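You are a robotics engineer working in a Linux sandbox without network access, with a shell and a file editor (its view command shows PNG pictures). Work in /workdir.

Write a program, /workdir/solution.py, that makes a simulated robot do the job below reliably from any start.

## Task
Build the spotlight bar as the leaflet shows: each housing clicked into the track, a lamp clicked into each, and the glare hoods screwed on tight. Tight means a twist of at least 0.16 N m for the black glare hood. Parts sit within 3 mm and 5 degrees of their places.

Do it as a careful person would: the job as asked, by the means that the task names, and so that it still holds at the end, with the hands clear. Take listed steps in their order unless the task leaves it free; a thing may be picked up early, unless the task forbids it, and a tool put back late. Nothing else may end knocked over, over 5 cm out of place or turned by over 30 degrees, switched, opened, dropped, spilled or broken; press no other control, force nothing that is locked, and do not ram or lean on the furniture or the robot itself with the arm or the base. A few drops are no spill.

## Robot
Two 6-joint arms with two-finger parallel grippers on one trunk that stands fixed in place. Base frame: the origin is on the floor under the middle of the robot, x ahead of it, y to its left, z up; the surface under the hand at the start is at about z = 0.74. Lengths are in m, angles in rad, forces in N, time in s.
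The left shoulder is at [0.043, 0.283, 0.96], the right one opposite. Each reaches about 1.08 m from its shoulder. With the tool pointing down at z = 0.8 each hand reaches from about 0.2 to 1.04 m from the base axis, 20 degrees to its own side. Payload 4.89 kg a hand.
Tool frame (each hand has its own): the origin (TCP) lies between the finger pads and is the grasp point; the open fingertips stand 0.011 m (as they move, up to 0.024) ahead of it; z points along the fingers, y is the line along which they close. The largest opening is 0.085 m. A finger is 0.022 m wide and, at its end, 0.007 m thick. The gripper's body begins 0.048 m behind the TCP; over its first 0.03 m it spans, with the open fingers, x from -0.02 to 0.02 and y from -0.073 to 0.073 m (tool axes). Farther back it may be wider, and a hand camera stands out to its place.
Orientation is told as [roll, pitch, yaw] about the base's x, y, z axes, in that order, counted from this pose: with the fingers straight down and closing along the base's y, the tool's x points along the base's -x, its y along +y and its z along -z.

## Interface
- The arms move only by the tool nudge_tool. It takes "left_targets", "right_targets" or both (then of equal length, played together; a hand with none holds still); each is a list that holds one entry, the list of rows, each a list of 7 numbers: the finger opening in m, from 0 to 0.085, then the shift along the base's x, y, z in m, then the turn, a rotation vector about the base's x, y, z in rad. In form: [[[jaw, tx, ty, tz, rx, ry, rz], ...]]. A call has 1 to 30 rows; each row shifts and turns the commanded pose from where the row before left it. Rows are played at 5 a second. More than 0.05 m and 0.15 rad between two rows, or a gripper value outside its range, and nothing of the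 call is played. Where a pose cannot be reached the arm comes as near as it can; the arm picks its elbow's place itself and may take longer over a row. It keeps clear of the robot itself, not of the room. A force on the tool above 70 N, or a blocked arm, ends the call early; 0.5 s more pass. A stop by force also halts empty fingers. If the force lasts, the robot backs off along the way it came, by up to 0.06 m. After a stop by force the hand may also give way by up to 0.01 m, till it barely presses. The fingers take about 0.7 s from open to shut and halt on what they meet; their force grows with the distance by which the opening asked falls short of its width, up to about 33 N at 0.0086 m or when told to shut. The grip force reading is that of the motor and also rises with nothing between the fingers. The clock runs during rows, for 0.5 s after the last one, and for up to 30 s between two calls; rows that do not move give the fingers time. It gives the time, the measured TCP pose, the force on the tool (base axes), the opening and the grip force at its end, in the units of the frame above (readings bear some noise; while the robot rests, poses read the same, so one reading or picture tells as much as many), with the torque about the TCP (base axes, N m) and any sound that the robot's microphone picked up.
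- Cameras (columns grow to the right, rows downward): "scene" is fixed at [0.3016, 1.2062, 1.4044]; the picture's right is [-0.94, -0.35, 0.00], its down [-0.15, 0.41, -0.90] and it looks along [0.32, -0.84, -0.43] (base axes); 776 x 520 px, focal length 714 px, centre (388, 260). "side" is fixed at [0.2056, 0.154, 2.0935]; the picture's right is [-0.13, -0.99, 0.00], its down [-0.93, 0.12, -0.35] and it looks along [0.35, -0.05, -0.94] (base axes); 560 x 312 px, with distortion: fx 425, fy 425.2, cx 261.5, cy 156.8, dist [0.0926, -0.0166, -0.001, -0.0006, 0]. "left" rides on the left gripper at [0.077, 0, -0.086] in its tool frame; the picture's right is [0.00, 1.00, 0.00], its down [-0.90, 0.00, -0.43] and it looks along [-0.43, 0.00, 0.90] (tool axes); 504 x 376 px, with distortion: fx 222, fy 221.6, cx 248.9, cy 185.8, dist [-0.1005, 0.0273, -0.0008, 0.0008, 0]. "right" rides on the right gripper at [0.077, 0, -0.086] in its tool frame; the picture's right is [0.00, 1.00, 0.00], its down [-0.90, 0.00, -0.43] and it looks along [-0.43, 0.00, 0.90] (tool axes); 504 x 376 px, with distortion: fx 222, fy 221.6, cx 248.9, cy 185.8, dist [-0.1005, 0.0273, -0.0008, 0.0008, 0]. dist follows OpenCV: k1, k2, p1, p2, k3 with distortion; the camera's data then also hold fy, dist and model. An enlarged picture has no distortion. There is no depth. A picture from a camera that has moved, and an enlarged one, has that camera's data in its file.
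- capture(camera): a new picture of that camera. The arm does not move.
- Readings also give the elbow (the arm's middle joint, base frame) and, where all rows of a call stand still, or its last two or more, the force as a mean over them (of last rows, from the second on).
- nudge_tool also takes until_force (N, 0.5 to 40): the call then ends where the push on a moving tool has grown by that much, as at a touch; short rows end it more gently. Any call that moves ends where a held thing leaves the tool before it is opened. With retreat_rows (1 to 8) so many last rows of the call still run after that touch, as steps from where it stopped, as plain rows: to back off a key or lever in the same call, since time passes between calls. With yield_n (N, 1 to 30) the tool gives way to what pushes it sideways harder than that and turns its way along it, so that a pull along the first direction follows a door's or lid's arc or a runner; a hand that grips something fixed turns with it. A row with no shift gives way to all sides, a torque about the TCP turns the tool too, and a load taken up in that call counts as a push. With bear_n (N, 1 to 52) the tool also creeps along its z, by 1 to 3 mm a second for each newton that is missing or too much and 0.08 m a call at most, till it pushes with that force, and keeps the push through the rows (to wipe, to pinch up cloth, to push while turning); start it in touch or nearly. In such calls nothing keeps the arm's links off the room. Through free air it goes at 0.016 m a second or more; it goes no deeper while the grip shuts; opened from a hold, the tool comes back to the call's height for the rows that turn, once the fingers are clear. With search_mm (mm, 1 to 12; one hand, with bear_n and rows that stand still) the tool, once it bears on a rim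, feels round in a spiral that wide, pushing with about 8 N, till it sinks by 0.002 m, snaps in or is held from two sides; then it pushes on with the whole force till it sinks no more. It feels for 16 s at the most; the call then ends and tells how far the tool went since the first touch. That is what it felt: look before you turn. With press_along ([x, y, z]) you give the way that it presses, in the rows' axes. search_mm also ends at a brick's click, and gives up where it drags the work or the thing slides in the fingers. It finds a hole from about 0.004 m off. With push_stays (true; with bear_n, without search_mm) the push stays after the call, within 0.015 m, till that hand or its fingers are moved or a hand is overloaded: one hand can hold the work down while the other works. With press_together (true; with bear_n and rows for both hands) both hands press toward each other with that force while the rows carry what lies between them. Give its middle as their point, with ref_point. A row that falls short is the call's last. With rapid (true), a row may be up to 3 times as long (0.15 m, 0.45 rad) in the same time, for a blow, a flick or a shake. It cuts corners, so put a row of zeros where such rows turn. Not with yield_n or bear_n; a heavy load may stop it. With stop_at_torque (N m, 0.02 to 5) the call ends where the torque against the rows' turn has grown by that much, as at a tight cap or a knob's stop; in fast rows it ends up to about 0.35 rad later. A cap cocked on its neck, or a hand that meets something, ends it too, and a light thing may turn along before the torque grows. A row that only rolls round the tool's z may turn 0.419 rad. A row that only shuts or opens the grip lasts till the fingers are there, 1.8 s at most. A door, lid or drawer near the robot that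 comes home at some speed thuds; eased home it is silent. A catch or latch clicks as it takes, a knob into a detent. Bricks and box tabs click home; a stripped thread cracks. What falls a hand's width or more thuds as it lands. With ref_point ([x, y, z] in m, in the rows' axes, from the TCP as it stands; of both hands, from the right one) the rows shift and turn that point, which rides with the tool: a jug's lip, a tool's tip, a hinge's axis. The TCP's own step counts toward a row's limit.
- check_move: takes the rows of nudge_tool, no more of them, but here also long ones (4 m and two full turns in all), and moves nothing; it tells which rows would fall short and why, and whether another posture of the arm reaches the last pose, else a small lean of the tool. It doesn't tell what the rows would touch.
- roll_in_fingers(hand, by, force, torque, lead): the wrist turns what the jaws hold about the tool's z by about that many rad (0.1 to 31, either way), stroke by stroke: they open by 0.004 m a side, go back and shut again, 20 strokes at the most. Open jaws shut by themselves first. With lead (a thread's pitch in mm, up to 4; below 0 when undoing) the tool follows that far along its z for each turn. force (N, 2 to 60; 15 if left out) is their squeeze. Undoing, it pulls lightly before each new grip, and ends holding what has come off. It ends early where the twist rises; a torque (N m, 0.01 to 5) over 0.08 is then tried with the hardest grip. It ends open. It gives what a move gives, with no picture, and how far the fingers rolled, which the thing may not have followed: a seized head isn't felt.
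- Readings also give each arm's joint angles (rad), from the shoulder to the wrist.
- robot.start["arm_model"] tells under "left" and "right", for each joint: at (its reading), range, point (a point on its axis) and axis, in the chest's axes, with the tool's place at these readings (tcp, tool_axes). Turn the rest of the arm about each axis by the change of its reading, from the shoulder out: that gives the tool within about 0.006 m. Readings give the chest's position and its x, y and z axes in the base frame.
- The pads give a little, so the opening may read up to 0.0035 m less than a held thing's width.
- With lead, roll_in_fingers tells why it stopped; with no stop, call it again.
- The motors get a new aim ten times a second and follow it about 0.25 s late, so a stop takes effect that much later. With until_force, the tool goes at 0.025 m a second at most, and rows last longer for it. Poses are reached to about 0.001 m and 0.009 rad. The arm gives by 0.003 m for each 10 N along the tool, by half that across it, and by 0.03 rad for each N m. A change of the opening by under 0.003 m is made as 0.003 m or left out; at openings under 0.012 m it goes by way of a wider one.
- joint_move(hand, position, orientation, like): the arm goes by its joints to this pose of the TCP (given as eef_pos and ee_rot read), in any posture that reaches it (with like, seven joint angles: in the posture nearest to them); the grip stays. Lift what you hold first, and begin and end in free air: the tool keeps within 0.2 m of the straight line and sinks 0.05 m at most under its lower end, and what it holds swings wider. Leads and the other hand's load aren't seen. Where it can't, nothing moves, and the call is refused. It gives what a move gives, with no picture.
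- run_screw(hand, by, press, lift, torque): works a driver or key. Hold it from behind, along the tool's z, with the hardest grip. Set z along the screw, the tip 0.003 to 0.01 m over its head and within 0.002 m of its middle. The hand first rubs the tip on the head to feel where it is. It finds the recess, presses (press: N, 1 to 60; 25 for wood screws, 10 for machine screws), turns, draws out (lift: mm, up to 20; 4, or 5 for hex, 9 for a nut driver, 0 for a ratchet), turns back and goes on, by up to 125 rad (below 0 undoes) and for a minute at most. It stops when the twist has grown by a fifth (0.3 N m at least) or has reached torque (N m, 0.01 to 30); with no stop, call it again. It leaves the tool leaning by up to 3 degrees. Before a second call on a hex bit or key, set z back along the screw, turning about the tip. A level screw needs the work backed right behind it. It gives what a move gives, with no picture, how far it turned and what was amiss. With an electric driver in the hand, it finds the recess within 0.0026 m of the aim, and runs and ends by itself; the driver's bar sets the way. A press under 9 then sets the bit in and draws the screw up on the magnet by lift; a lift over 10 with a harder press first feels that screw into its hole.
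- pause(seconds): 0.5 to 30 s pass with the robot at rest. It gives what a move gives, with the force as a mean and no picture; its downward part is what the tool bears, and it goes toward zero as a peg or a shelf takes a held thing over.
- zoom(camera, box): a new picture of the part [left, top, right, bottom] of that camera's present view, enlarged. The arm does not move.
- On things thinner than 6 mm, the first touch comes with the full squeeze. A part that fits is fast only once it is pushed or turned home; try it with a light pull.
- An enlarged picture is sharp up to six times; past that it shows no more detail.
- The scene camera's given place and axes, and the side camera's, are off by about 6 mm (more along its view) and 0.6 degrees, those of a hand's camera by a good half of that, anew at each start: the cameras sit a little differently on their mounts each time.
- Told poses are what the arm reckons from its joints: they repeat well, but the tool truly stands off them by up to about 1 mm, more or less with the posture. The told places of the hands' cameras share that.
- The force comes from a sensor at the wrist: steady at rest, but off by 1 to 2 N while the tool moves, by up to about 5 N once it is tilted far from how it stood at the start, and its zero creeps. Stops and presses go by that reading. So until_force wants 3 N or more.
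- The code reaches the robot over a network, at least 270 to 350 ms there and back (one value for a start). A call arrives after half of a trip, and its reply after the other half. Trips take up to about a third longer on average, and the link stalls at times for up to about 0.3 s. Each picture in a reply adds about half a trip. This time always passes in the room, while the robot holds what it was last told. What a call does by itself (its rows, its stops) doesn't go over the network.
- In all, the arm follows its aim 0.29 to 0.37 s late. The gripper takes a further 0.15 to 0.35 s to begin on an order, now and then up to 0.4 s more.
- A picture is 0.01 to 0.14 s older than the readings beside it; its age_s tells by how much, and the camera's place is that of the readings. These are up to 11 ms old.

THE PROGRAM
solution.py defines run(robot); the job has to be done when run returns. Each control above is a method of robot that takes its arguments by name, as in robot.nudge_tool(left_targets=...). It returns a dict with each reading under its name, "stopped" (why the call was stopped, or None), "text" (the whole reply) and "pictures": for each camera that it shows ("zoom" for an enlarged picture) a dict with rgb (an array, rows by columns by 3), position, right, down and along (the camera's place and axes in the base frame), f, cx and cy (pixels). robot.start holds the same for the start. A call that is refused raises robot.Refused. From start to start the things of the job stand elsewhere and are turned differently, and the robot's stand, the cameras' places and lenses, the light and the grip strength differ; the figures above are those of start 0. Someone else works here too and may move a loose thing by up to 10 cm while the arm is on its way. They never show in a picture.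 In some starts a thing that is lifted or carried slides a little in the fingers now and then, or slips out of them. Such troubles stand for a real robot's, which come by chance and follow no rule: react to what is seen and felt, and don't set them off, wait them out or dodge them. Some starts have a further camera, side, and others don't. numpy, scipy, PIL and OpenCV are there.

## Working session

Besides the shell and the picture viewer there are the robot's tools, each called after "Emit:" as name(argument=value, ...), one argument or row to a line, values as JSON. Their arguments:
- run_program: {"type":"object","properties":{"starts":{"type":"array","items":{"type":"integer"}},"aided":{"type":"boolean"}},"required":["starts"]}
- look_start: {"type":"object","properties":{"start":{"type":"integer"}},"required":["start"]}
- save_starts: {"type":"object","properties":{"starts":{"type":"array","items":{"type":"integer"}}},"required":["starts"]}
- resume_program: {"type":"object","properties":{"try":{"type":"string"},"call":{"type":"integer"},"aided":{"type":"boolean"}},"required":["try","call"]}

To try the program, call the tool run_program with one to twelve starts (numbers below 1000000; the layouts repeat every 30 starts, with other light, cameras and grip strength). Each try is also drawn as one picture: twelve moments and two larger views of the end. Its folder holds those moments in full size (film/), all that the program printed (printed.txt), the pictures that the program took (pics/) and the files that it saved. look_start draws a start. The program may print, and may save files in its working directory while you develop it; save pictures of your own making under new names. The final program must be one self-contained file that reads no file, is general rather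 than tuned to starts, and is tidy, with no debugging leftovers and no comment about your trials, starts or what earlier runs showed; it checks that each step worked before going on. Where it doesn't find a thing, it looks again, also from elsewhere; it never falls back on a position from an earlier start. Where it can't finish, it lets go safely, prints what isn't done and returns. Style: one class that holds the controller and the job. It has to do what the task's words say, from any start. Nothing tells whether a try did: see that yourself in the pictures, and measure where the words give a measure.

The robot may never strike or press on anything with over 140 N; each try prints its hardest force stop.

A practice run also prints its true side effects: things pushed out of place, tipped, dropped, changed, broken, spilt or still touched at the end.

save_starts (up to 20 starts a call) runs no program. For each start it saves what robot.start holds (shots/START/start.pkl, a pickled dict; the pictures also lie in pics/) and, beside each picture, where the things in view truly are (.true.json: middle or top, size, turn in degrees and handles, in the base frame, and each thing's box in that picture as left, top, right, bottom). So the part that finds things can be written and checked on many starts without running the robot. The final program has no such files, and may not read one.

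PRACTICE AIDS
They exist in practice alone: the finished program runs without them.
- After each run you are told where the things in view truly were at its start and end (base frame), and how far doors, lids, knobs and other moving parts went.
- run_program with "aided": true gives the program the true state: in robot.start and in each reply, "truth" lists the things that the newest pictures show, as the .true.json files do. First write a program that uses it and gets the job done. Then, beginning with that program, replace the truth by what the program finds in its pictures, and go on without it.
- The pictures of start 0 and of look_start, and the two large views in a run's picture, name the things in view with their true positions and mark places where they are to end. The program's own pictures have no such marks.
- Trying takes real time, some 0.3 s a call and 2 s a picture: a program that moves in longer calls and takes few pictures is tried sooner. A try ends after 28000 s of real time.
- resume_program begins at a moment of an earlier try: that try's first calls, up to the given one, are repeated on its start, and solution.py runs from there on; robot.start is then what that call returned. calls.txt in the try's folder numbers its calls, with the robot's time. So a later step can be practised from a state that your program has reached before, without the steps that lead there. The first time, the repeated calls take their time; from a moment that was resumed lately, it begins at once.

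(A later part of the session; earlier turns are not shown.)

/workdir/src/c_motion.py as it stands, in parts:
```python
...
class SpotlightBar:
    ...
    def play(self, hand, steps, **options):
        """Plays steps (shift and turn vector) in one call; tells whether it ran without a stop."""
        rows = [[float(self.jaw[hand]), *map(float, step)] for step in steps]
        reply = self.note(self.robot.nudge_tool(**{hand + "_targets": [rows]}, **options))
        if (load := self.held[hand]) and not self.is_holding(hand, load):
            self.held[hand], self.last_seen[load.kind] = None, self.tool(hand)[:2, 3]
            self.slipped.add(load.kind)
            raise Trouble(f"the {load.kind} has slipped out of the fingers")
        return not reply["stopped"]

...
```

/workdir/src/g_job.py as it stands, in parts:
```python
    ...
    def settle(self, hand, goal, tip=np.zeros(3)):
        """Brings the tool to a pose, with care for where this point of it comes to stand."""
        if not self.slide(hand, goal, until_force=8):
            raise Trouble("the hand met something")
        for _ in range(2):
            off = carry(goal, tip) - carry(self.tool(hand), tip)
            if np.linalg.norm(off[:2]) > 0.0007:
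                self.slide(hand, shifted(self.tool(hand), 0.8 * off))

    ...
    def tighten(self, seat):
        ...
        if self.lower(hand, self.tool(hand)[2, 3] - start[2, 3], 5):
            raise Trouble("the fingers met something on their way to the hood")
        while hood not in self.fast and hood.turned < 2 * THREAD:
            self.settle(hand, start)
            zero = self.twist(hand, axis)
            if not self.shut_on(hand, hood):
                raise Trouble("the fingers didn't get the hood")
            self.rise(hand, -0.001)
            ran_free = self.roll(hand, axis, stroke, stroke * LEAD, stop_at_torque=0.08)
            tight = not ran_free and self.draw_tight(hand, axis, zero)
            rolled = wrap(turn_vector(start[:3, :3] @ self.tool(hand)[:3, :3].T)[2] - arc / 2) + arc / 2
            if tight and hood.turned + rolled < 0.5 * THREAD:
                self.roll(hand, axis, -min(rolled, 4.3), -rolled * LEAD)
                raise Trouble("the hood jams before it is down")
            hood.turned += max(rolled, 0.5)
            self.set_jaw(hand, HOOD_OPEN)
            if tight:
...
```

```bash
cd /workdir && for r in 033_start610 033_start670 033_start640; do echo == $r; tac runs/$r/log.txt | sed '/TIGHTEN/q' | tac | awk '/roll/{printf "%s%s ", ($3>0.1? "\n"$1" "$5": ":""), $7}'; echo; done; n=$(grep TIGHTEN runs/033_start610/log.txt | tail -1 | tr -d '[]' | cut -d' ' -f1); awk -v n=$n '$1>n+2&&$1<n+36' runs/033_start610/tap.txt | sed -E 's/nudge_tool //; s/until_force/uf/; s/stop_at_torque/sat/; s/stop=(.{22}).*/\1/; s/t=[0-9.]* left //; s/.rows.: //' | cut -c1-220
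```

```text
== 033_start610

[276] 0.69: -0.029 0.027 0.048 0.04 0.039 0.063 0.072 0.09 0.059 0.09 0.083 
[292] 2.77: 0.061 0.082 0.134 0.112 0.121 0.142 0.121 0.092 0.135 0.136 0.135 
[309] 4.39: -0.013 0.082 0.03 0.072 0.121 0.122 0.068 0.07 0.081 0.071 0.089 
[326] 5.82: -0.016 0.059 0.03 0.049 0.079 0.08 0.04 0.072 0.05 0.06 0.101 
[342] 7.86: 0.018 0.102 0.133 0.101 0.113 0.111 0.132 0.162 0.102 0.072 0.113 
[360] 9.56: -0.008 0.051 0.08 0.092 0.048 0.06 0.082 0.083 0.103 0.062 0.101 
[376] 11.57: 0.011 0.113 0.103 0.101 0.112 0.079 0.08 0.11 0.113 0.071 0.114 
[392] 13.56: 0.012 0.051 0.073 0.103 0.111 0.092 0.122 0.102 0.092 0.126 0.119 
[408] 15.48: 0.001 0.102 0.113 0.081 0.081 0.058 0.081 0.111 0.121 0.091 0.112 
[425] 17.18: -0.042 0.071 0.07 0.049 
[434] 18.33: -0.018 0.122 0.142 0.151 0.182 0.223 
== 033_start670

[265] 1.35: 0.038 0.083 0.084 
[273] 2.7: 0.033 0.084 0.052 
[281] 3.74: 0.027 0.105 0.104 0.113 0.113 0.126 0.138 0.106 0.106 0.104 0.117 
[297] 5.44: 0.013 0.106 0.094 0.114 0.092 0.113 0.094 0.093 0.094 0.095 0.083 
[313] 6.93: 0.028 0.105 0.104 0.123 0.127 0.137 0.107 0.106 0.104 0.095 0.076 
[330] 8.67: 0.088 0.074 0.094 0.081 0.101 0.082 0.104 0.107 0.108 0.091 0.102 
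[346] 10.25: 0.035 0.104 0.085 0.095 0.085 0.104 0.093 0.083 0.072 0.099 0.101 
[362] 11.8: 0.015 0.106 0.114 0.106 0.119 0.086 0.075 0.114 0.095 0.084 0.091 
[378] 13.37: 0.032 0.083 0.094 0.106 0.106 0.115 0.103 0.106 0.108 0.109 0.1 
[394] 15.1: 0.022 0.104 0.114 0.123 0.133 0.114 0.114 0.095 0.094 0.124 0.084 
[410] 17.15: 0.043 0.094 0.073 0.081 0.083 0.09 0.091 0.101 0.081 0.072 0.073 
[426] 18.47: -0.064 0.216 0.225 0.287 
== 033_start640

[264] 1.6: -0.028 
[270] 3.19: -0.038 
[276] 4.79: -0.024 
[282] 6.38: -0.033 
[288] 7.97: -0.052 
[295] 9.57: -0.023 
[301] 11.16: -0.073 
[307] 12.76: -0.013 
[313] 14.35: -0.041 
[319] 15.95: -0.039 
[326] 17.54: -0.021 
[332] 18.67: -0.319 0.211 0.25 0.251 0.397 
271 {'uf': 8, (4, 0.068, [0.0001, -0.0005, -0.0274, -0.0017, 0.0009, -0.0006])} -> p[0.8758, 0.0202, 0.9204] r[0.0, -0.353, 0.67] F[-0.7, 0.2, 0.1] T[-0.05, -0.04, -0.01] w0.068 g0.0 stop=None []
272 {'uf': 5, (13, 0.068, [0.0, 0.0, -0.0402, 0.0, 0.0, 0.0])} -> p[0.876, 0.0202, 0.8795] r[0.0, -0.353, 0.67] F[-1.2, 0.2, 0.0] T[-0.02, -0.11, -0.06] w0.068 g0.0 stop=None []
273 {'uf': 8, (3, 0.068, [-0.0001, -0.0006, 0.0007, -0.0017, 0.0009, -0.0006])} -> p[0.8758, 0.019, 0.8797] r[0.0, -0.353, 0.67] F[-1.2, 0.2, 0.3] T[-0.04, -0.09, -0.06] w0.0683 g0.1 stop=None []
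274 {(1, 0.0378, [0.0, 0.0, 0.0, 0.0, 0.0, 0.0])} -> p[0.8757, 0.0195, 0.8806] r[-0.007, -0.347, 0.672] F[-1.5, 1.5, 0.9] T[-0.02, -0.07, -0.08] w0.0484 g32.6 stop=None []
275 {(3, 0.0378, [0.0, 0.0, -0.001, 0.0, 0.0, 0.0])} -> p[0.8757, 0.0195, 0.8805] r[-0.007, -0.349, 0.672] F[-0.8, 1.0, 2.7] T[-0.04, -0.08, -0.08] w0.0484 g31.7 stop=None []
276 {'sat': 0.08, (14, 0.0378, [0.0007, 0.0044, -0.0004, -0.0, 0.0, -1.5944])} -> p[0.875, 0.0218, 0.8804] r[-0.007, -0.349, -0.016] F[0.0, -0.4, 0.5] T[-0.05, -0.05, -0.03] w0.0484 g31.5 stopped in row 6 (left
277 {(4, 0.0378, [0.0, 0.0002, -0.0003, -0.0, -0.0, -0.05])} -> p[0.875, 0.0219, 0.8804] r[-0.008, -0.349, -0.058] F[0.5, 0.7, -0.3] T[-0.08, 0.03, 0.03] w0.0484 g31.6 stop=None []
278 {(4, 0.0378, [0.0, 0.0002, -0.0003, -0.0, -0.0, -0.05])} -> p[0.875, 0.0221, 0.8804] r[-0.007, -0.349, -0.109] F[0.2, 0.7, 2.1] T[-0.03, -0.04, 0.05] w0.0484 g31.8 stop=None []
279 {(4, 0.0378, [0.0, 0.0002, -0.0003, 0.0, 0.0, -0.05])} -> p[0.875, 0.0223, 0.8803] r[-0.007, -0.349, -0.16] F[-0.7, 0.1, 2.3] T[-0.02, -0.12, 0.04] w0.0484 g31.2 stop=None []
280 {(4, 0.0378, [0.0, 0.0002, -0.0003, -0.0, 0.0, -0.05])} -> p[0.8752, 0.0222, 0.8805] r[-0.007, -0.349, -0.209] F[-0.2, 0.5, 1.7] T[-0.06, -0.07, 0.04] w0.0484 g32.3 stop=None []
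281 {(4, 0.0378, [0.0, 0.0001, -0.0003, 0.0, 0.0, -0.05])} -> p[0.8753, 0.0224, 0.8805] r[-0.007, -0.349, -0.257] F[0.1, -1.1, 1.9] T[0.0, -0.05, 0.06] w0.0484 g31.8 stop=None []
282 {(4, 0.0378, [0.0001, 0.0001, -0.0003, -0.0, 0.0, -0.05])} -> p[0.8753, 0.0225, 0.8805] r[-0.007, -0.349, -0.307] F[0.6, -0.9, 3.5] T[0.09, 0.08, 0.07] w0.0484 g32.1 stop=None []
283 {(4, 0.0378, [0.0001, 0.0001, -0.0003, -0.0, -0.0, -0.05])} -> p[0.8754, 0.0227, 0.8805] r[-0.007, -0.349, -0.358] F[0.3, -0.1, 3.9] T[0.07, 0.03, 0.09] w0.0484 g32.4 stop=None []
284 {(4, 0.0378, [0.0001, 0.0001, -0.0003, -0.0, 0.0, -0.05])} -> p[0.8752, 0.023, 0.8803] r[-0.007, -0.349, -0.409] F[0.2, 0.1, 3.0] T[-0.01, 0.0, 0.06] w0.0484 g32.2 stop=None []
285 {(4, 0.0378, [0.0001, 0.0001, -0.0003, -0.0, 0.0, -0.05])} -> p[0.8753, 0.0231, 0.8803] r[-0.007, -0.351, -0.456] F[-0.5, 0.2, 4.4] T[0.08, -0.05, 0.09] w0.0484 g31.9 stop=None []
286 {(4, 0.0378, [0.0001, 0.0001, -0.0003, -0.0, 0.0, -0.05])} -> p[0.8754, 0.0233, 0.8802] r[-0.007, -0.351, -0.508] F[-0.5, -0.8, 4.3] T[0.04, -0.03, 0.08] w0.0484 g32.1 stop=None []
287 {(1, 0.068, [0.0, 0.0, 0.0, 0.0, 0.0, 0.0])} -> p[0.8754, 0.0233, 0.8803] r[-0.007, -0.351, -0.508] F[-0.9, -0.4, -0.9] T[0.01, -0.15, 0.06] w0.0683 g0.3 stop=None []
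288 {(12, 0.068, [-0.0, -0.0038, 0.0, -0.0, -0.0, 1.1799])} -> p[0.8757, 0.0195, 0.8774] r[-0.005, -0.347, 0.668] F[-0.2, 1.0, -0.4] T[-0.13, 0.02, -0.08] w0.0683 g0.0 stop=None []
289 {'uf': 8, (3, 0.068, [0.0002, 0.0001, 0.0028, 0.0058, -0.0009, 0.0032])} -> p[0.8759, 0.0195, 0.8799] r[-0.002, -0.351, 0.674] F[-0.8, -0.2, -0.6] T[0.04, -0.07, -0.02] w0.0683 g0.0 stop=None []
290 {(1, 0.0378, [0.0, 0.0, 0.0, 0.0, 0.0, 0.0])} -> p[0.8758, 0.0195, 0.88] r[-0.002, -0.351, 0.674] F[-1.0, 0.2, -0.2] T[-0.01, -0.09, -0.05] w0.0473 g28.2 stop=None []
291 {(3, 0.0378, [0.0, 0.0, -0.001, 0.0, 0.0, 0.0])} -> p[0.8758, 0.0195, 0.88] r[-0.002, -0.351, 0.674] F[-0.6, 0.2, 2.2] T[0.03, -0.07, -0.07] w0.0473 g28.6 stop=None []
292 {'sat': 0.08, (14, 0.0378, [0.0006, 0.0043, -0.0004, 0.0, -0.0, -1.5944])} -> p[0.8763, 0.0243, 0.8797] r[-0.002, -0.352, -0.918] F[-0.4, 0.2, -0.1] T[0.06, -0.15, 0.06] w0.0473 g28.2 stopped in row 12 (lef
293 {(4, 0.0378, [0.0001, 0.0001, -0.0003, -0.0, 0.0, -0.05])} -> p[0.8764, 0.0244, 0.8797] r[-0.002, -0.351, -0.96] F[-0.6, -0.1, -0.4] T[-0.01, -0.09, 0.08] w0.0473 g28.5 stop=None []
294 {(4, 0.0378, [0.0002, 0.0001, -0.0003, -0.0, -0.0, -0.05])} -> p[0.8766, 0.0245, 0.8797] r[-0.002, -0.351, -1.014] F[-1.0, -0.6, 2.2] T[0.05, -0.19, 0.13] w0.0473 g28.2 stop=None []
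295 {(4, 0.0378, [0.0002, 0.0001, -0.0003, -0.0, 0.0, -0.05])} -> p[0.8767, 0.0246, 0.8796] r[-0.002, -0.351, -1.061] F[-0.7, 0.0, 1.9] T[0.0, -0.13, 0.11] w0.0473 g28.3 stop=None []
296 {(4, 0.0378, [0.0002, 0.0001, -0.0003, 0.0, 0.0, -0.05])} -> p[0.8768, 0.0247, 0.8796] r[-0.002, -0.351, -1.115] F[-0.3, -0.3, 3.4] T[-0.01, -0.19, 0.12] w0.0473 g28.6 stop=None []
297 {(4, 0.0378, [0.0002, 0.0001, -0.0003, -0.0, -0.0, -0.05])} -> p[0.877, 0.0246, 0.8795] r[-0.002, -0.351, -1.161] F[-0.6, -0.4, 3.0] T[0.08, -0.25, 0.14] w0.0473 g28.5 stop=None []
298 {(4, 0.0378, [0.0002, 0.0001, -0.0003, -0.0, 0.0, -0.05])} -> p[0.8771, 0.0247, 0.8795] r[-0.002, -0.353, -1.215] F[-0.1, -0.6, 4.7] T[0.03, -0.13, 0.12] w0.0473 g28.0 stop=None []
299 {(4, 0.0378, [0.0002, 0.0001, -0.0003, -0.0, -0.0, -0.05])} -> p[0.8773, 0.0248, 0.8795] r[-0.002, -0.353, -1.265] F[-0.6, -0.3, 4.0] T[-0.08, -0.14, 0.09] w0.0473 g28.0 stop=None []
300 {(4, 0.0378, [0.0002, 0.0, -0.0003, -0.0, -0.0, -0.05])} -> p[0.8775, 0.0249, 0.8795] r[-0.002, -0.353, -1.312] F[-1.3, -0.5, 4.4] T[0.03, -0.15, 0.13] w0.0473 g27.9 stop=None []
301 {(4, 0.0378, [0.0002, 0.0, -0.0003, 0.0, 0.0, -0.05])} -> p[0.8778, 0.0251, 0.8794] r[0.0, -0.354, -1.363] F[-1.5, -0.9, 6.7] T[0.02, -0.14, 0.13] w0.0473 g28.6 stop=None []
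302 {(4, 0.0378, [0.0002, 0.0, -0.0003, -0.0, 0.0, -0.05])} -> p[0.878, 0.0252, 0.8794] r[0.0, -0.356, -1.412] F[-1.1, -1.5, 6.8] T[0.07, -0.08, 0.13] w0.0473 g28.6 stop=None []
303 {(1, 0.068, [0.0, 0.0, 0.0, 0.0, 0.0, 0.0])} -> p[0.878, 0.0252, 0.8794] r[0.0, -0.356, -1.412] F[-0.6, -0.2, 0.1] T[0.07, -0.09, 0.07] w0.0683 g0.1 stop=None []
```

```bash
cd /workdir && cat tmp/tw.py; for r in 033 031 027; do python3 tmp/tw.py $r; done; for s in 610:431:442 640:329:339 670:423:432; do IFS=: read a b c <<< "$s"; echo == $a; awk -v b=$b -v c=$c '$1>=b&&$1<=c' runs/033_start$a/tap.txt | sed -E 's/nudge_tool //; s/until_force/uf/; s/stop_at_torque/sat/; s/stop=(.{18}).*/\1/; s/t=[0-9.]* left //; s/.rows.: //; s/\[[^]]*\]\)\} -> p\[[^]]*\]//' | cut -c1-170; done
```

```text
import sys,glob,re
for f in sorted(glob.glob(f'/workdir/runs/{sys.argv[1]}*/log.txt')):
    L=open(f).read().splitlines(); out=[]; cur=None
    for l in L:
        if 'TIGHTEN' in l: cur=[]; out.append(cur)
        if m:=re.search(r'roll (\S+) total (\S+) twist (\S+)',l): cur.append((float(m.group(2)),float(m.group(3))))
    print(f[-11:-8],' | '.join(f'{c[-1][0]:.1f} '+' '.join(f'{t:.2f}' for _,t in c[-4:]) for c in out if c))
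604 18.7 0.15 0.19 0.22 0.25 | 18.7 0.16 0.18 0.21 0.26 | 18.7 0.18 0.21 0.24 0.26
610 18.7 0.19 0.22 0.20 0.28 | 18.7 0.16 0.20 0.22 0.25 | 18.6 0.14 0.15 0.18 0.22
640 18.7 0.13 0.17 0.19 0.21 | 18.6 -0.15 0.13 0.17 0.21 | 18.8 0.21 0.25 0.25 0.40
670 18.7 0.16 0.20 0.21 0.25 | 18.6 0.15 0.17 0.21 0.25 | 18.6 -0.06 0.22 0.23 0.29
512 18.7 0.17 0.21 0.23 0.26 | 18.7 0.17 0.21 0.22 0.27 | 18.7 0.15 0.20 0.24 0.27
513 18.7 0.17 0.20 0.22 0.27 | 18.7 0.20 0.23 0.25 0.30 | 18.7 0.20 0.24 0.25 0.29
514 18.7 0.12 0.14 0.18 0.23 | 18.7 0.15 0.17 0.21 0.24 | 18.6 0.11 0.14 0.18 0.22
518 18.7 0.17 0.21 0.23 0.28 | 18.7 0.16 0.18 0.24 0.28 | 18.8 0.20 0.22 0.25 0.30
520 18.7 0.15 0.18 0.22 0.25 | 18.7 0.18 0.20 0.23 0.28 | 18.7 -0.20 0.19 0.18 0.25
529 18.6 -0.14 0.16 0.19 0.24 | 18.7 0.18 0.19 0.22 0.26 | 18.7 0.14 0.19 0.22 0.24
534 18.7 0.16 0.19 0.19 0.25 | 18.7 0.17 0.21 0.21 0.26 | 18.7 0.16 0.16 0.20 0.27
539 18.7 0.18 0.19 0.23 0.26 | 18.7 0.17 0.20 0.23 0.27 | 18.7 0.16 0.19 0.22 0.25
420 18.6 0.12 0.16 0.20 0.22 | 18.6 0.11 0.16 0.19 0.23 | 18.7 0.17 0.19 0.22 0.24
421 18.6 0.11 0.16 0.18 0.21 | 18.7 0.14 0.17 0.19 0.23 | 18.7 0.14 0.17 0.18 0.23
422 18.7 0.12 0.16 0.19 0.22 | 18.7 0.13 0.17 0.21 0.25 | 18.7 -0.14 0.19 0.21 0.24
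423 18.7 -0.14 0.16 0.20 0.26 | 18.7 0.10 0.16 0.18 0.23 | 18.6 0.11 0.14 0.17 0.20
424 18.7 0.15 0.17 0.21 0.24 | 18.7 0.15 0.20 0.23 0.25 | 18.7 0.12 0.15 0.20 0.23
425 18.6 -0.14 0.16 0.18 0.23 | 18.6 -0.13 0.17 0.20 0.25 | 18.7 0.18 0.20 0.21 0.24
426 18.7 0.17 0.20 0.23 0.26 | 18.7 0.14 0.18 0.19 0.25 | 18.7 0.17 0.20 0.22 0.26
427 18.7 0.15 0.23 0.21 0.27 | 18.7 0.17 0.21 0.24 0.27 | 18.7 0.04 -0.17 0.22 0.26
428 18.7 0.16 0.20 0.22 0.27 | 18.7 0.14 0.18 0.20 0.24 | 18.7 0.18 0.21 0.24 0.28
429 18.7 0.15 0.19 0.22 0.24 | 18.7 0.16 0.21 0.22 0.26 | 18.7 0.14 0.18 0.22 0.25
430 18.7 0.15 0.21 0.21 0.26 | 18.7 0.17 0.19 0.23 0.26 | 18.7 0.03 -0.17 0.24 0.26
431 18.7 0.11 0.17 0.20 0.23 | 18.7 0.14 0.18 0.21 0.24 | 18.6 0.14 0.18 0.21 0.24
== 610
431 {'uf': 8, (3, 0.068,  r[-0.005, -0.351, 0.668] F[0.0, 0.2, -0.1] T[-0.01, 0.05, -0.04] w0.0683 g0.0 stop=None []
432 {(1, 0.0378,  r[-0.005, -0.351, 0.668] F[0.2, 0.2, 0.3] T[0.02, 0.07, -0.05] w0.0479 g32.3 stop=None []
433 {(3, 0.0378,  r[-0.005, -0.351, 0.668] F[0.8, -0.2, 2.3] T[0.1, 0.09, -0.02] w0.0479 g32.5 stop=None []
434 {'sat': 0.08, (14, 0.0378,  r[-0.003, -0.353, -0.34] F[0.5, -1.0, 0.2] T[0.0, -0.04, -0.02] w0.0479 g32.7 stopped in row 8 (
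435 {(4, 0.0378,  r[-0.002, -0.353, -0.382] F[-0.5, -0.5, -1.0] T[0.08, -0.1, 0.12] w0.0479 g32.8 stop=None []
436 {(4, 0.0378,  r[-0.002, -0.355, -0.433] F[0.2, -0.9, 2.2] T[0.06, 0.01, 0.14] w0.0479 g33.0 stop=None []
437 {(4, 0.0378,  r[-0.002, -0.355, -0.481] F[0.3, -0.6, 1.9] T[0.06, 0.0, 0.15] w0.0479 g32.9 stop=None []
438 {(4, 0.0378,  r[-0.002, -0.354, -0.529] F[0.2, -1.2, 2.1] T[0.07, 0.04, 0.18] w0.0479 g32.9 stop=None []
439 {(4, 0.0378,  r[-0.002, -0.355, -0.581] F[0.1, -1.3, 2.2] T[0.01, -0.01, 0.22] w0.0479 g32.5 stop=None []
440 {(1, 0.068,  r[-0.001, -0.354, -0.583] F[-0.1, -0.3, -0.8] T[0.05, -0.02, 0.0] w0.068 g0.1 stop=None []
441 {(6, 0.068,  r[-0.001, -0.354, -0.583] F[-0.5, 0.0, -1.3] T[-0.01, -0.1, 0.02] w0.068 g0.1 stop=None []
442 {(24, 0.068,  r[-0.005, 0.002, 0.0] F[-0.3, -0.1, -0.2] T[0.06, -0.01, -0.03] w0.068 g0.1 stop=None []
== 640
329 {'uf': 8, (3, 0.068,  r[0.0, -0.351, 0.664] F[-0.2, -0.6, -0.5] T[0.1, -0.01, 0.03] w0.068 g0.1 stop=None []
330 {(1, 0.0378,  r[0.0, -0.351, 0.664] F[-0.7, -0.2, 0.3] T[0.15, 0.03, 0.05] w0.0485 g27.3 stop=None []
331 {(3, 0.0378,  r[0.0, -0.351, 0.664] F[0.2, -0.3, 2.3] T[0.14, 0.02, 0.03] w0.0485 g27.7 stop=None []
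332 {'sat': 0.08, (14, 0.0378,  r[0.0, -0.353, -0.466] F[-2.4, 0.5, 1.2] T[-0.08, 0.03, -0.32] w0.0485 g27.5 stopped in row 10 
333 {(4, 0.0378,  r[-0.002, -0.353, -0.496] F[-0.3, -0.2, -0.5] T[-0.13, 0.09, 0.21] w0.0485 g28.0 stop=None []
334 {(4, 0.0378,  r[-0.003, -0.352, -0.541] F[0.8, -0.3, 1.8] T[-0.07, 0.1, 0.25] w0.0485 g27.5 stop=None []
335 {(4, 0.0378,  r[-0.005, -0.353, -0.586] F[1.0, -0.8, 1.9] T[-0.13, 0.07, 0.25] w0.0485 g27.6 stop=None []
336 {(4, 0.0378,  r[-0.002, -0.353, -0.635] F[0.9, 0.4, 2.5] T[-0.08, 0.07, 0.4] w0.048 g26.9 stop=None []
337 {(1, 0.068,  r[-0.004, -0.352, -0.655] F[-0.1, 0.9, -1.2] T[-0.14, -0.04, -0.04] w0.068 g0.1 stop=None []
338 {(6, 0.068,  r[-0.002, -0.352, -0.655] F[0.5, 0.9, -0.6] T[-0.13, 0.07, -0.07] w0.068 g0.1 stop=None []
339 {(24, 0.068,  r[0.002, -0.002, 0.002] F[0.8, 0.3, -0.4] T[-0.03, 0.12, 0.0] w0.068 g0.1 stop=None []
== 670
423 {'uf': 8, (3, 0.068,  r[0.005, -0.351, 0.674] F[0.4, -0.5, -1.0] T[0.1, 0.03, 0.01] w0.0684 g0.0 stop=None []
424 {(1, 0.0378,  r[0.003, -0.352, 0.674] F[0.6, -0.8, -0.7] T[0.07, -0.01, 0.01] w0.048 g36.1 stop=None []
425 {(3, 0.0378,  r[0.003, -0.352, 0.674] F[0.8, -0.3, 1.3] T[0.09, 0.01, 0.02] w0.048 g35.7 stop=None []
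426 {'sat': 0.08, (14, 0.0378,  r[0.002, -0.353, -0.154] F[0.0, -2.0, -0.1] T[0.19, -0.12, -0.07] w0.048 g35.6 stopped in row 7 (
427 {(4, 0.0378,  r[0.002, -0.352, -0.192] F[-0.1, -2.0, -1.6] T[0.18, -0.1, 0.21] w0.048 g36.1 stop=None []
428 {(4, 0.0378,  r[0.0, -0.354, -0.243] F[0.1, -1.8, 1.1] T[0.14, -0.1, 0.22] w0.048 g35.7 stop=None []
429 {(4, 0.0378,  r[-0.002, -0.354, -0.29] F[0.4, -2.7, 1.2] T[0.18, -0.08, 0.28] w0.048 g36.0 stop=None []
430 {(1, 0.068,  r[-0.002, -0.354, -0.299] F[-0.2, -1.7, -1.7] T[0.19, -0.12, 0.07] w0.068 g0.1 stop=None []
431 {(6, 0.068,  r[-0.002, -0.354, -0.299] F[-0.4, -1.7, -2.1] T[0.18, -0.14, 0.06] w0.068 g0.0 stop=None []
432 {(24, 0.068,  r[0.005, 0.0, 0.002] F[0.4, -0.9, -0.5] T[0.12, 0.06, -0.01] w0.068 g0.0 stop=None []
```

```bash
cd /workdir && cat mk.sh && ls src tmp | head -120 && wc -l src/*.py && cat src/g_job.py
```

```text
#!/bin/sh
# mk.sh [tail-files]: build solution.py from src (plus the development harness and tails)
cd /workdir
if [ -n "$1" ]; then cat src/*.py tmp/devlib.py "$@" > solution.py; else cat src/*.py > solution.py; fi
python3 -m py_compile solution.py
src:
a_head.py
b_parts.py
c_motion.py
d_vision.py
e_find.py
f_plan.py
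g_job.py

tmp:
Ms.pkl
a.png
a.txt
a0.txt
a1.txt
b.png
cands_122.pkl
cands_136.pkl
ck_fall122.pkl
ck_fall125.pkl
ck_fall129.pkl
ck_fall132.pkl
ck_fall136.pkl
ck_fall138.pkl
ck_fall139.pkl
ck_fall147.pkl
clean_032.py
counter
d2.py
d3.py
d4.py
dbg1.py
dbg2.py
dbg3.py
dev1.py
devlib.py
dims.py
drop.py
e1.py
e2.py
e3.py
e4.py
e5.py
exp1.py
exp2.py
exp3.py
exphead.py
far.py
fl.py
flat122.pkl
flat125.pkl
flat129.pkl
flat132.pkl
flat136.pkl
flat138.pkl
flat139.pkl
flat147.pkl
l1.py
l2.py
l2a.txt
l2b.txt
l3.py
lay.py
layouts.py
load.py
m.jpg
m.png
m0.txt
m1.txt
m2.png
m2a.txt
m2b.txt
m4a.txt
m4b.txt
mock.py
mock2.py
mock3.py
mock4.py
mock5.py
mont.py
mv.py
o1.py
o10.py
o11.py
o12.py
o13.py
o14.py
o15.py
o16.py
o17.py
o18.py
o19.py
o2.py
o20.py
o21.py
o22.py
o23.py
o24.py
o3.py
o4.py
o5.py
o6.py
o7.py
o8.py
o9.py
off.py
ov.py
ov.txt
p1.py
p10.py
p11.py
p12.py
p13.py
p14.py
p15.py
p16.py
p2.py
p3.py
p4.py
p5.py
  136 src/a_head.py
  245 src/b_parts.py
  323 src/c_motion.py
  162 src/d_vision.py
  311 src/e_find.py
  167 src/f_plan.py
  450 src/g_job.py
 1794 total

    # ------------------------------------------------------------------ handling a part

    def go(self, hand, goal):
        if not self.travel(hand, goal):
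            raise Trouble("the arm didn't get there")

    def settle(self, hand, goal, tip=np.zeros(3)):
        """Brings the tool to a pose, with care for where this point of it comes to stand."""
        if not self.slide(hand, goal, until_force=8):
            raise Trouble("the hand met something")
        for _ in range(2):
            off = carry(goal, tip) - carry(self.tool(hand), tip)
            if np.linalg.norm(off[:2]) > 0.0007:
                self.slide(hand, shifted(self.tool(hand), 0.8 * off))

    def lower(self, hand, by, force):
        """Goes straight down until it touches; tells whether it did."""
        self.slide(hand, shifted(self.tool(hand), -Z * by), 0.004, until_force=force)
        return bool(self.now["stopped"])

    def shut_on(self, hand, thing):
        """Shuts the fingers on a thing; tells whether they got it."""
        self.set_jaw(hand, 2 * thing.shape.radius - 0.011)
        return self.is_holding(hand, thing)

    def check_neighbours(self, view):
        """Makes sure that the loose things in plain view are still where they were."""
        for thing in self.loose(*STEPS):
            if np.linalg.norm(centre(thing) - view.tool[:3, 3]) < 0.22:
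                match = self.match(thing, view, 0.001, self.things)
                if match and len(match.good) > 40 and self.best_views(thing, [view]) and self.sight(thing, view) < 0.5:
                    raise Trouble(f"a {thing.kind} isn't where it was")

    def stripes(self, hood, view):
        """How plainly (0 to 1) a view shows the ribs that run round a hood's threaded end."""
        to_camera = inverse(self.camera(view)) @ hood.pose
        eye = inverse(to_camera)[:3, 3]
        angles = np.arctan2(eye[1], eye[0]) + np.linspace(-0.9, 0.9, 180)
        ring = hood.shape.radius * np.c_[np.cos(angles), np.sin(angles), 0 * angles]
        grid = self.pixels(view, carry(to_camera, ring + np.linspace(0.009, 0.016, 15)[:, None, None] * Z))
        brightness = np.log(view.image.mean(2) + 5)
        shades = cv2.remap(brightness, *np.float32(grid).transpose(2, 0, 1), cv2.INTER_LINEAR).mean(0)
        shades = np.clip(shades - ndimage.median_filter(shades, 35), -0.05, 0.05)
        return min(200 * abs(np.mean(shades * np.hanning(180) * np.exp(1j * RIBS * angles))), 1)

    def ribs(self, hood, view, hiding):
        """The evidence that a hood's ribs are where they are due: their stripes and the step in its outline."""
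        if not (match := self.match(hood, view, 0.002, hiding)):
            return 0.0
        heights = carry(inverse(hood.pose), match.points)[:, 2]
        offsets = match.offsets / np.linalg.norm(match.gradient, axis=1) / MM
        ribbed, plain = (offsets[np.abs(heights - middle) < 0.008] for middle in (0.013, 0.035))
        if min(len(ribbed), len(plain)) < 4:
            return 0.0
        return self.stripes(hood, view) + min(np.median(ribbed) - np.median(plain), 0)

    def find_threaded_end(self, hand, hood):
        """Finds out by its ribs which way a hood points; tells whether that is as it was thought."""
        view, others, options = self.look(hand, centre(hood), 0.05), self.others(hood), []
        up = hood.pose[2, :3]
        turns = [up * np.pi / 2 * quarters for quarters in range(4)] if abs(up[2]) < 0.3 else [0 * X, np.pi * X]
        for probe in [Thing("hood", tipped(hood, vector)) for vector in turns]:
            share = self.fit([probe], [view], self.resting_slack(probe, 0.006), (8, 5, 3, 2, 1), others)
            options.append((-2 * share - self.ribs(probe, view, others) - 0.2 * (not options), probe.pose))
        start, hood.pose = hood.pose, self.cheapest(options)[1]
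        return start[:3, 2] @ hood.pose[:3, 2] > 0.7

    def pick(self, thing, hand, lean, pose, opening):
        """Takes a thing up; tells whether it did, which it doesn't if a close look calls for another grip."""
        self.attempt, self.jaw[hand], self.sounds = (hand, pose), opening, ""
        self.make_way(hand)
        for _ in range(3):
            self.go(hand, shifted(pose, Z * HOVER))
            view, planned = self.look(hand), pose
            in_doubt = thing.kind == "hood" and ("hood" in self.slipped or thing.pose[2, 2] < 0.9)
            if in_doubt and thing.troubles < 2 and not self.find_threaded_end(hand, thing):
                thing.troubles += 1
                return False
            if self.sight(thing, view) < LIKELY:
                self.forget(thing)
                raise Trouble(f"the {thing.kind} isn't where it was")
            pose = min(self.grips(thing, lean, SLANTS), key=lambda option: angle_between(option, planned), default=None)
            if pose is None or np.linalg.norm(pose[:3, 3] - planned[:3, 3]) < 0.006:
                break
        self.check_neighbours(view)
        if pose is None or not self.has_room(hand, pose, [thing]):
            self.failed.append(self.attempt)
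            return False
        self.settle(hand, shifted(pose, Z * 0.05))
        if self.lower(hand, self.tool(hand)[2, 3] - pose[2, 3], 5):
            raise Trouble(f"the fingers met something on their way to the {thing.kind}")
        if not self.shut_on(hand, thing):
            self.forget(thing)
            raise Trouble(f"the fingers didn't get the {thing.kind}")
        thing.in_hand = inverse(self.tool(hand)) @ thing.pose
        thing.in_hand[1, 3] -= carry(thing.in_hand, Z * thing.shape.grip)[1]
        self.things.remove(thing)
        self.held[hand] = thing
        thing.troubles = 0
        if not self.rise(hand, HOVER):
            raise Trouble(f"the {thing.kind} didn't come up")
        return True

    def measure_load(self, hand, view, hiding=()):
        """Finds how the part sits in the fingers now; it is taken to have slid only if the picture says so."""
        thing, axes = self.held[hand], view.tool[:3, :3]
        expected, axis = view.tool @ thing.in_hand, axes @ thing.in_hand[:3, 2]
        probe = Thing(thing.kind, expected)
        probe.in_hand, probe.shape = thing.in_hand, HELD_SHAPES[thing.kind]
        pivot, best = carry(expected, Z * thing.shape.grip), (0.0, expected)
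        guesses = [(0.001, 0.006, 0, 0, 0.06)] + [(0.004, 0.05, sag, swing, 0.03 * (swing == 0)) for swing in
                                                  (0, -0.25, 0.25, -0.55, 0.55) for sag in (0.002, 0.01, 0.019)]
        for slip, tilt, sag, swing, bonus in guesses:
            spin, slack = turn(axes[:, 1] * swing), np.zeros((6, 6))
            probe.pose = frame(pivot - spin @ pivot + sag * axes[:, 2], spin) @ expected
            slack[:3, :3] = axes * [slip, 0.0008, slip]
            slack[3:, 3:] = np.c_[tilt * axes[:, 1], 0.12 * spin @ axis, 0.008 * np.cross(spin @ axis, axes[:, 1])]
            share = self.fit([probe], [view], slack, (10, 7, 4, 2.5, 1.5, 1, 0.7)[2 * (sag == 0):], hiding)
            best = max(best, (share + bonus, probe.pose), key=lambda entry: entry[0])
            if best[0] > 0.97:
                break
        if best[0] < FOUND:
            raise Trouble(f"the {thing.kind} isn't in the fingers as it was")
        thing.pose, thing.in_hand = best[1], inverse(view.tool) @ best[1]

    def look_at_load(self, hand, also=()):
        """An enlarged picture of the held part's telling edges, and of these places."""
        thing = self.held[hand]
        places = carry(self.tool(hand) @ thing.in_hand, HELD_SHAPES[thing.kind].edges[:, :3])
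        return self.look(hand, np.vstack([places, *also]), 0.012)

    def let_go(self, hand):
        """Opens the fingers and takes the hand up and away."""
        thing = self.held[hand]
        thing.pose, thing.in_hand, thing.troubles, self.held[hand] = self.tool(hand) @ thing.in_hand, None, 0, None
        self.set_jaw(hand, 2 * thing.shape.radius + 0.014)
        self.things.append(thing)
        self.rise(hand, HOVER)

    def set_down(self, hand, seats):
        """Sets the held part down at a free spot, if it can be where it is easy to take up again."""
        thing = self.held[hand]
        found = (self.best_set_down(hand, thing, thing.in_hand, seats)
                 or self.best_set_down(hand, thing, thing.in_hand, ()))
        if not found:
            raise Trouble(f"there is no place to set the {thing.kind} down")
        self.attempt = hand, found[1]
        self.go(hand, shifted(found[1], Z * HOVER))
        self.lower(hand, HOVER + 0.006, 5)
        self.let_go(hand)
        thing.pose = self.rested(thing.shape, thing.pose)

    def push_free(self, things):
        """Pushes the first of these things that can be pushed to where it has more room; tells whether one could."""
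        thing, push = next(((thing, push) for thing in things if (push := self.best_push(thing))), (None, None))
        if push:
            hand, pose, way = push
            self.attempt, self.jaw[hand] = (hand, pose), SHUT
            self.make_way(hand)
            self.go(hand, shifted(pose, Z * HOVER))
            self.rest(hand)
            if not self.lower(hand, self.tool(hand)[2, 3] - pose[2, 3], 5):
                self.slide(hand, shifted(pose, way), 0.004, until_force=6)
                self.slide(hand, shifted(self.tool(hand), -0.1 * way))
            self.forget(thing)
        return bool(push)

    # ------------------------------------------------------------------ building a part in

    def sight_bar(self, view, sideways):
        start = self.track.pose
        reaches = (10, 6, 4, 2.5, 1.5, 1, 0.7) if sideways > 0.003 else (2.5, 1.5, 1, 0.7)
        if self.fit(self.built(), [view], (sideways, 0.0003, 0.001, 4 * sideways), reaches, self.things) < 0.55:
            self.put(self.track, start)
            raise Trouble("the track isn't where it was")

    def aim(self, hand, seat):
        """The tool's pose, nearest to its present one, that holds the part in its seat."""
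        thing, tool = self.held[hand], self.tool(hand)
        home = self.home(thing.kind, seat)
        across = (inverse(home) @ tool @ thing.in_hand)[:3, 0]
        spin = np.arctan2(across[1], across[0])
        return spun(home, np.pi * np.round(spin / np.pi) if thing.kind == "housing" else spin) @ inverse(thing.in_hand)

    def height_left(self, hand, seat):
        """How far the held part stands above its home."""
        thing = self.held[hand]
        return (inverse(self.home(thing.kind, seat)) @ self.tool(hand) @ thing.in_hand)[2, 3]

    def is_in(self, hand, seat):
        return self.height_left(hand, seat) < self.held[hand].shape.catch + 0.0027 or self.has_clicked()

    def enter(self, hand, seat):
        """Lines the held part up with its seat and lowers it in, as far as it goes without force."""
        thing = self.held[hand]
        shape = thing.shape
        mouth = carry(self.home(thing.kind, seat), [(s * (shape.radius + 0.012), 0, shape.entry) for s in (-1, 1)])
        for offset in ((0, 0), (0, 0), (0, 1), (0, -1), (1, 0), (-1, 0)):
            self.go(hand, shifted(self.aim(hand, seat), Z * (shape.entry + HOVER)))
            self.measure_load(hand, self.look_at_load(hand))
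            self.sight_bar(self.look(hand), 0.006)
            self.sight_bar(self.look(hand, mouth, 0.025), 0.001)
            goal = self.aim(hand, seat)
            if not self.has_room(hand, goal, self.seats[seat]):
                return False
            aside = self.track.pose[:3, :2] @ offset * 0.0015
            self.settle(hand, shifted(goal, Z * (shape.entry + 0.004) + aside), thing.in_hand[:3, 3])
            self.lower(hand, shape.entry + 0.006, 6)
            if not self.is_in(hand, seat) and self.height_left(hand, seat) < shape.entry - 0.001:
                self.lower(hand, self.height_left(hand, seat) + 0.004, 14)
            if self.is_in(hand, seat):
                return True
            self.rise(hand, shape.entry + 0.02 - self.height_left(hand, seat), 0.008)
        raise Trouble(f"the {thing.kind} doesn't go into its seat")

    def press_home(self, hand):
        """Presses down until a click is heard; tells whether it was."""
        for force in (28, 40):
            if not self.has_clicked():
                self.rest(hand, 7, bear_n=force, press_along=[0, 0, -1])
        return self.has_clicked()

    def build_in(self, hand, seats):
        """Puts the held part into one of these seats; a housing or a lamp is clicked in."""
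        thing = self.held[hand]
        if thing.troubles > 1:
            self.set_down(hand, seats)
            return self.get_bearings()
        placing = self.best_placing(hand, thing, thing.in_hand, seats)
        if not placing:
            return self.set_down(hand, seats)
        _, pose, seat = placing
        self.attempt = hand, pose
        self.make_way(hand)
        self.go(hand, shifted(pose, Z * (thing.shape.entry + HOVER)))
        if not self.enter(hand, seat):
            return self.set_down(hand, seats)
        clicked = thing.kind != "hood" and self.press_home(hand)
        self.let_go(hand)
        self.seats[seat].append(thing)
        thing.pose = self.on_seat(thing.kind, seat)
        if clicked:
            self.note_fast(seat)

    def note_fast(self, seat):
        thing = self.seats[seat][-1]
        thing.pose = self.home(thing.kind, seat)
        self.fast.add(thing)
        self.sounds = ""

    def come_over(self, hand, pose, opening):
        """Brings the empty hand over a pose at the bar and sights the bar; returns the pose as it now asks it."""
        local = inverse(self.track.pose) @ pose
        self.attempt, self.jaw[hand] = (hand, pose), opening
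        self.make_way(hand)
        self.go(hand, shifted(pose, Z * HOVER))
        self.sight_bar(self.look(hand), 0.006)
        return self.track.pose @ local

    def push_in(self, seat):
        """Pushes a part that lies in its seat home by its rim. If it lies flush and doesn't click
        under the hardest push, it has clicked already."""
        thing, opening = self.seats[seat][-1], 0.028
        rim = thing.pose @ frame(Z * thing.shape.length)
        poses = [(10 * lean, spun(rim, spin) @ frame(rotation=turn(Y * lean) @ turn(Z * np.pi) @ DOWN)
                  @ frame(-Z * fingertip(opening))) for lean in (0, 0.2) for spin in np.arange(12) * np.pi / 6]
        plan = self.cheapest((extra + cost, hand, pose) for hand in HANDS for extra, pose in poses
                             if (cost := self.stance(hand, pose, opening, self.seats[seat])) is not None)
        if not plan:
            raise Trouble(f"no hand can push the {thing.kind} in")
        hand, self.sounds = plan[1], ""
        pose = self.come_over(hand, plan[2], opening)
        self.settle(hand, shifted(pose, Z * 0.02))
        touched = self.lower(hand, 0.026, 5)
        flush = self.tool(hand)[2, 3] < pose[2, 3] + 0.001
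        is_home = touched and (self.press_home(hand) or flush)
        self.rise(hand, HOVER)
        if not is_home:
            self.seats[seat].pop()
            raise Trouble(f"the {thing.kind} doesn't click in")
        self.note_fast(seat)

    # ------------------------------------------------------------------ screwing a hood on

    def swing(self, hand, seat):
        """The widest arc through which the hand can turn a hood clockwise, and the tool's pose at its start."""
        options, step = [], 2 * np.pi / 21
        for _, lean in LEANS[0]:
            poses = [spun(self.home("hood", seat), -step * i) @ self.grip(PARTS["hood"], lean) for i in range(21)]
            costs = 2 * [self.stance(hand, pose, HOOD_OPEN, self.seats[seat]) for pose in poses]
            for first, pose in enumerate(poses):
                run = list(itertools.takewhile(lambda cost: cost is not None, costs[first:first + 16]))
                if len(run) > 4:
                    options.append((8 * lean - step * len(run) + 0.5 * max(run), step * (len(run) - 1), hand, pose))
            if options and self.cheapest(options)[0] < -2:
                break
        return self.cheapest(options) or (None,)

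    def twist(self, hand, axis):
        """The torque on the tool about an upright axis."""
        return self.now[hand + "_torque"][2] + np.cross(self.tool(hand)[:3, 3] - axis, self.force(hand))[2]

    def roll(self, hand, axis, angle, sink=0.0, **options):
        """Turns the tool clockwise about an upright axis while it sinks; tells whether it ran without a stop."""
        count, start = int(np.ceil(abs(angle) / 0.145)), self.tool(hand)
        poses = [frame(axis - Z * sink * share, turn(-Z * angle * share)) @ frame(-axis) @ start
                 for share in np.arange(count + 1) / count]
        return self.play(hand, self.steps(poses + poses[-1:] * min(3, 30 - count)), **options)

    def draw_tight(self, hand, axis, zero):
        """Turns on in small steps until the twist is high enough; tells whether it got so."""
        twists = [0.0]
        for count in range(10):
            self.roll(hand, axis, 0.05, 0.0003)
            twists.append(self.twist(hand, axis) - zero)
            if twists[-1] > TIGHT and twists[-2] > 0.8 * TIGHT or count > 0 and twists[-1] < 0.06:
                break
        return min(twists[-2:]) > 0.8 * TIGHT

    def tighten(self, seat):
        """Screws the hood that lies on a seat's thread down, stroke by stroke, until it is tight."""
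        hood = self.seats[seat][-1]
        plan = self.cheapest(self.swing(hand, seat) for hand in HANDS)
        if not plan:
            raise Trouble("no hand can turn the hood")
        _, arc, hand, start = plan
        start = shifted(self.come_over(hand, start, HOOD_OPEN), Z * 0.002)
        axis, stroke = hood.pose[:3, 3], arc - 0.5
        self.settle(hand, shifted(start, Z * 0.04))
        if self.lower(hand, self.tool(hand)[2, 3] - start[2, 3], 5):
            raise Trouble("the fingers met something on their way to the hood")
        while hood not in self.fast and hood.turned < 2 * THREAD:
            self.settle(hand, start)
            zero = self.twist(hand, axis)
            if not self.shut_on(hand, hood):
                raise Trouble("the fingers didn't get the hood")
            self.rise(hand, -0.001)
            ran_free = self.roll(hand, axis, stroke, stroke * LEAD, stop_at_torque=0.08)
            tight = not ran_free and self.draw_tight(hand, axis, zero)
            rolled = wrap(turn_vector(start[:3, :3] @ self.tool(hand)[:3, :3].T)[2] - arc / 2) + arc / 2
            if tight and hood.turned + rolled < 0.5 * THREAD:
                self.roll(hand, axis, -min(rolled, 4.3), -rolled * LEAD)
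                raise Trouble("the hood jams before it is down")
            hood.turned += max(rolled, 0.5)
            self.set_jaw(hand, HOOD_OPEN)
            if tight:
                self.note_fast(seat)
            else:
                self.roll(hand, axis, -min(rolled, 4.3))
        self.rise(hand, HOVER)
        if hood not in self.fast:
            self.seats[seat].pop().turned = 0.0
            raise Trouble("the hood doesn't get tight")

    # ------------------------------------------------------------------ the job

    def next_move(self, kind, seats):
        """Builds one more part of a kind in, or brings one into a better place for that."""
        things = self.loose(kind)
        plans = [(*plan, thing) for thing in things if (plan := self.direct(thing, seats))]
        direct = bool(plans)
        plans = plans or itertools.islice(((*plan, thing) for thing in things if (plan := self.relay(thing, seats))), 1)
        plan = self.cheapest(plans)
        if not plan:
            places = [*map(centre, things), *(self.home(kind, seat)[:3, 3] for seat in seats if things)]
            near = [thing for thing in self.loose(*STEPS) if thing not in things
                    and any(np.linalg.norm((place - centre(thing))[:2]) < 0.11 for place in places)]
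            if not self.push_free(things + sorted(near, key=self.room_round)):
                for thing in things:
                    self.forget(thing)
            raise Trouble(f"no {kind} could be taken")
        _, hand, lean, pose, opening, thing = plan
        if self.pick(thing, hand, lean, pose, opening):
            (self.build_in if direct else self.set_down)(hand, seats)

    def next_step(self):
        """Does the next thing that the leaflet asks for; tells whether there was one."""
        for level, kind in enumerate(STEPS):
            for seat, parts in enumerate(self.seats):
                if len(parts) == level + 1 and parts[-1] not in self.fast:
                    (self.tighten if kind == "hood" else self.push_in)(seat)
                    return True
            if seats := self.open_seats(kind):
                if hand := next((hand for hand in HANDS if self.held[hand]), None):
                    self.build_in(hand, seats)
                else:
                    self.next_move(kind, seats)
                return True
        return False

    def get_clear(self):
        """Takes the hands up from whatever they are at; only a part that is well held comes along."""
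        for hand in HANDS:
            if not self.held[hand] and self.now[hand + "_finger_force"] > 5:
                self.set_jaw(hand, min(WIDE, self.width(hand) + 0.014))
            if self.tool(hand)[2, 3] < self.table + 0.19:
                self.rise(hand, HOVER)

    def get_bearings(self):
        """Finds everything; the first time, the cameras are calibrated on the track too."""
        views = self.look_round()
        if not self.bar_known:
            raise Trouble("the track isn't to be seen")
        if todo := [hand for hand in HANDS[::-1] if hand not in self.calibrated]:
            self.calibrated.update(hand for hand in todo if self.calibrate(hand))
            self.take_stock(views)

    def note_trouble(self, trouble):
        print(f"Looking again, since {trouble}.")
        self.failed += [self.attempt] if self.attempt else []
        self.attempt = None
        for load in filter(None, self.held.values()):
            load.troubles += 1

    def leave(self):
        """Puts down what the hands still hold, takes them clear and prints what isn't done."""
        for hand in HANDS:
            with contextlib.suppress(Trouble, self.robot.Refused):
                if self.held[hand]:
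                    self.set_down(hand, ())
            with contextlib.suppress(Trouble, self.robot.Refused):
                if self.held[hand]:
                    self.lower(hand, self.tool(hand)[2, 3] - self.table - 0.02, 5)
                    self.let_go(hand)
                self.get_clear()
                self.travel(hand, PARKED[hand])
        for kind in STEPS:
            if count := 3 - sum(thing.kind == kind for thing in self.fast):
                print(f"Not done: {count} of the 3 {kind}s not {'screwed on' if kind == 'hood' else 'clicked in'}.")

    def work(self):
        setbacks = []
        while setbacks.count(len(self.fast)) < PATIENCE:
            try:
                self.get_clear()
                if not any(self.held.values()):
                    self.get_bearings()
                for _ in range(30):
                    if not self.next_step():
                        return self.leave()
                raise Trouble("the work doesn't get on")
            except (Trouble, self.robot.Refused, ValueError) as trouble:
                self.note_trouble(trouble)
                setbacks.append(len(self.fast))
        self.leave()


def run(robot):
    SpotlightBar(robot).work()
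```

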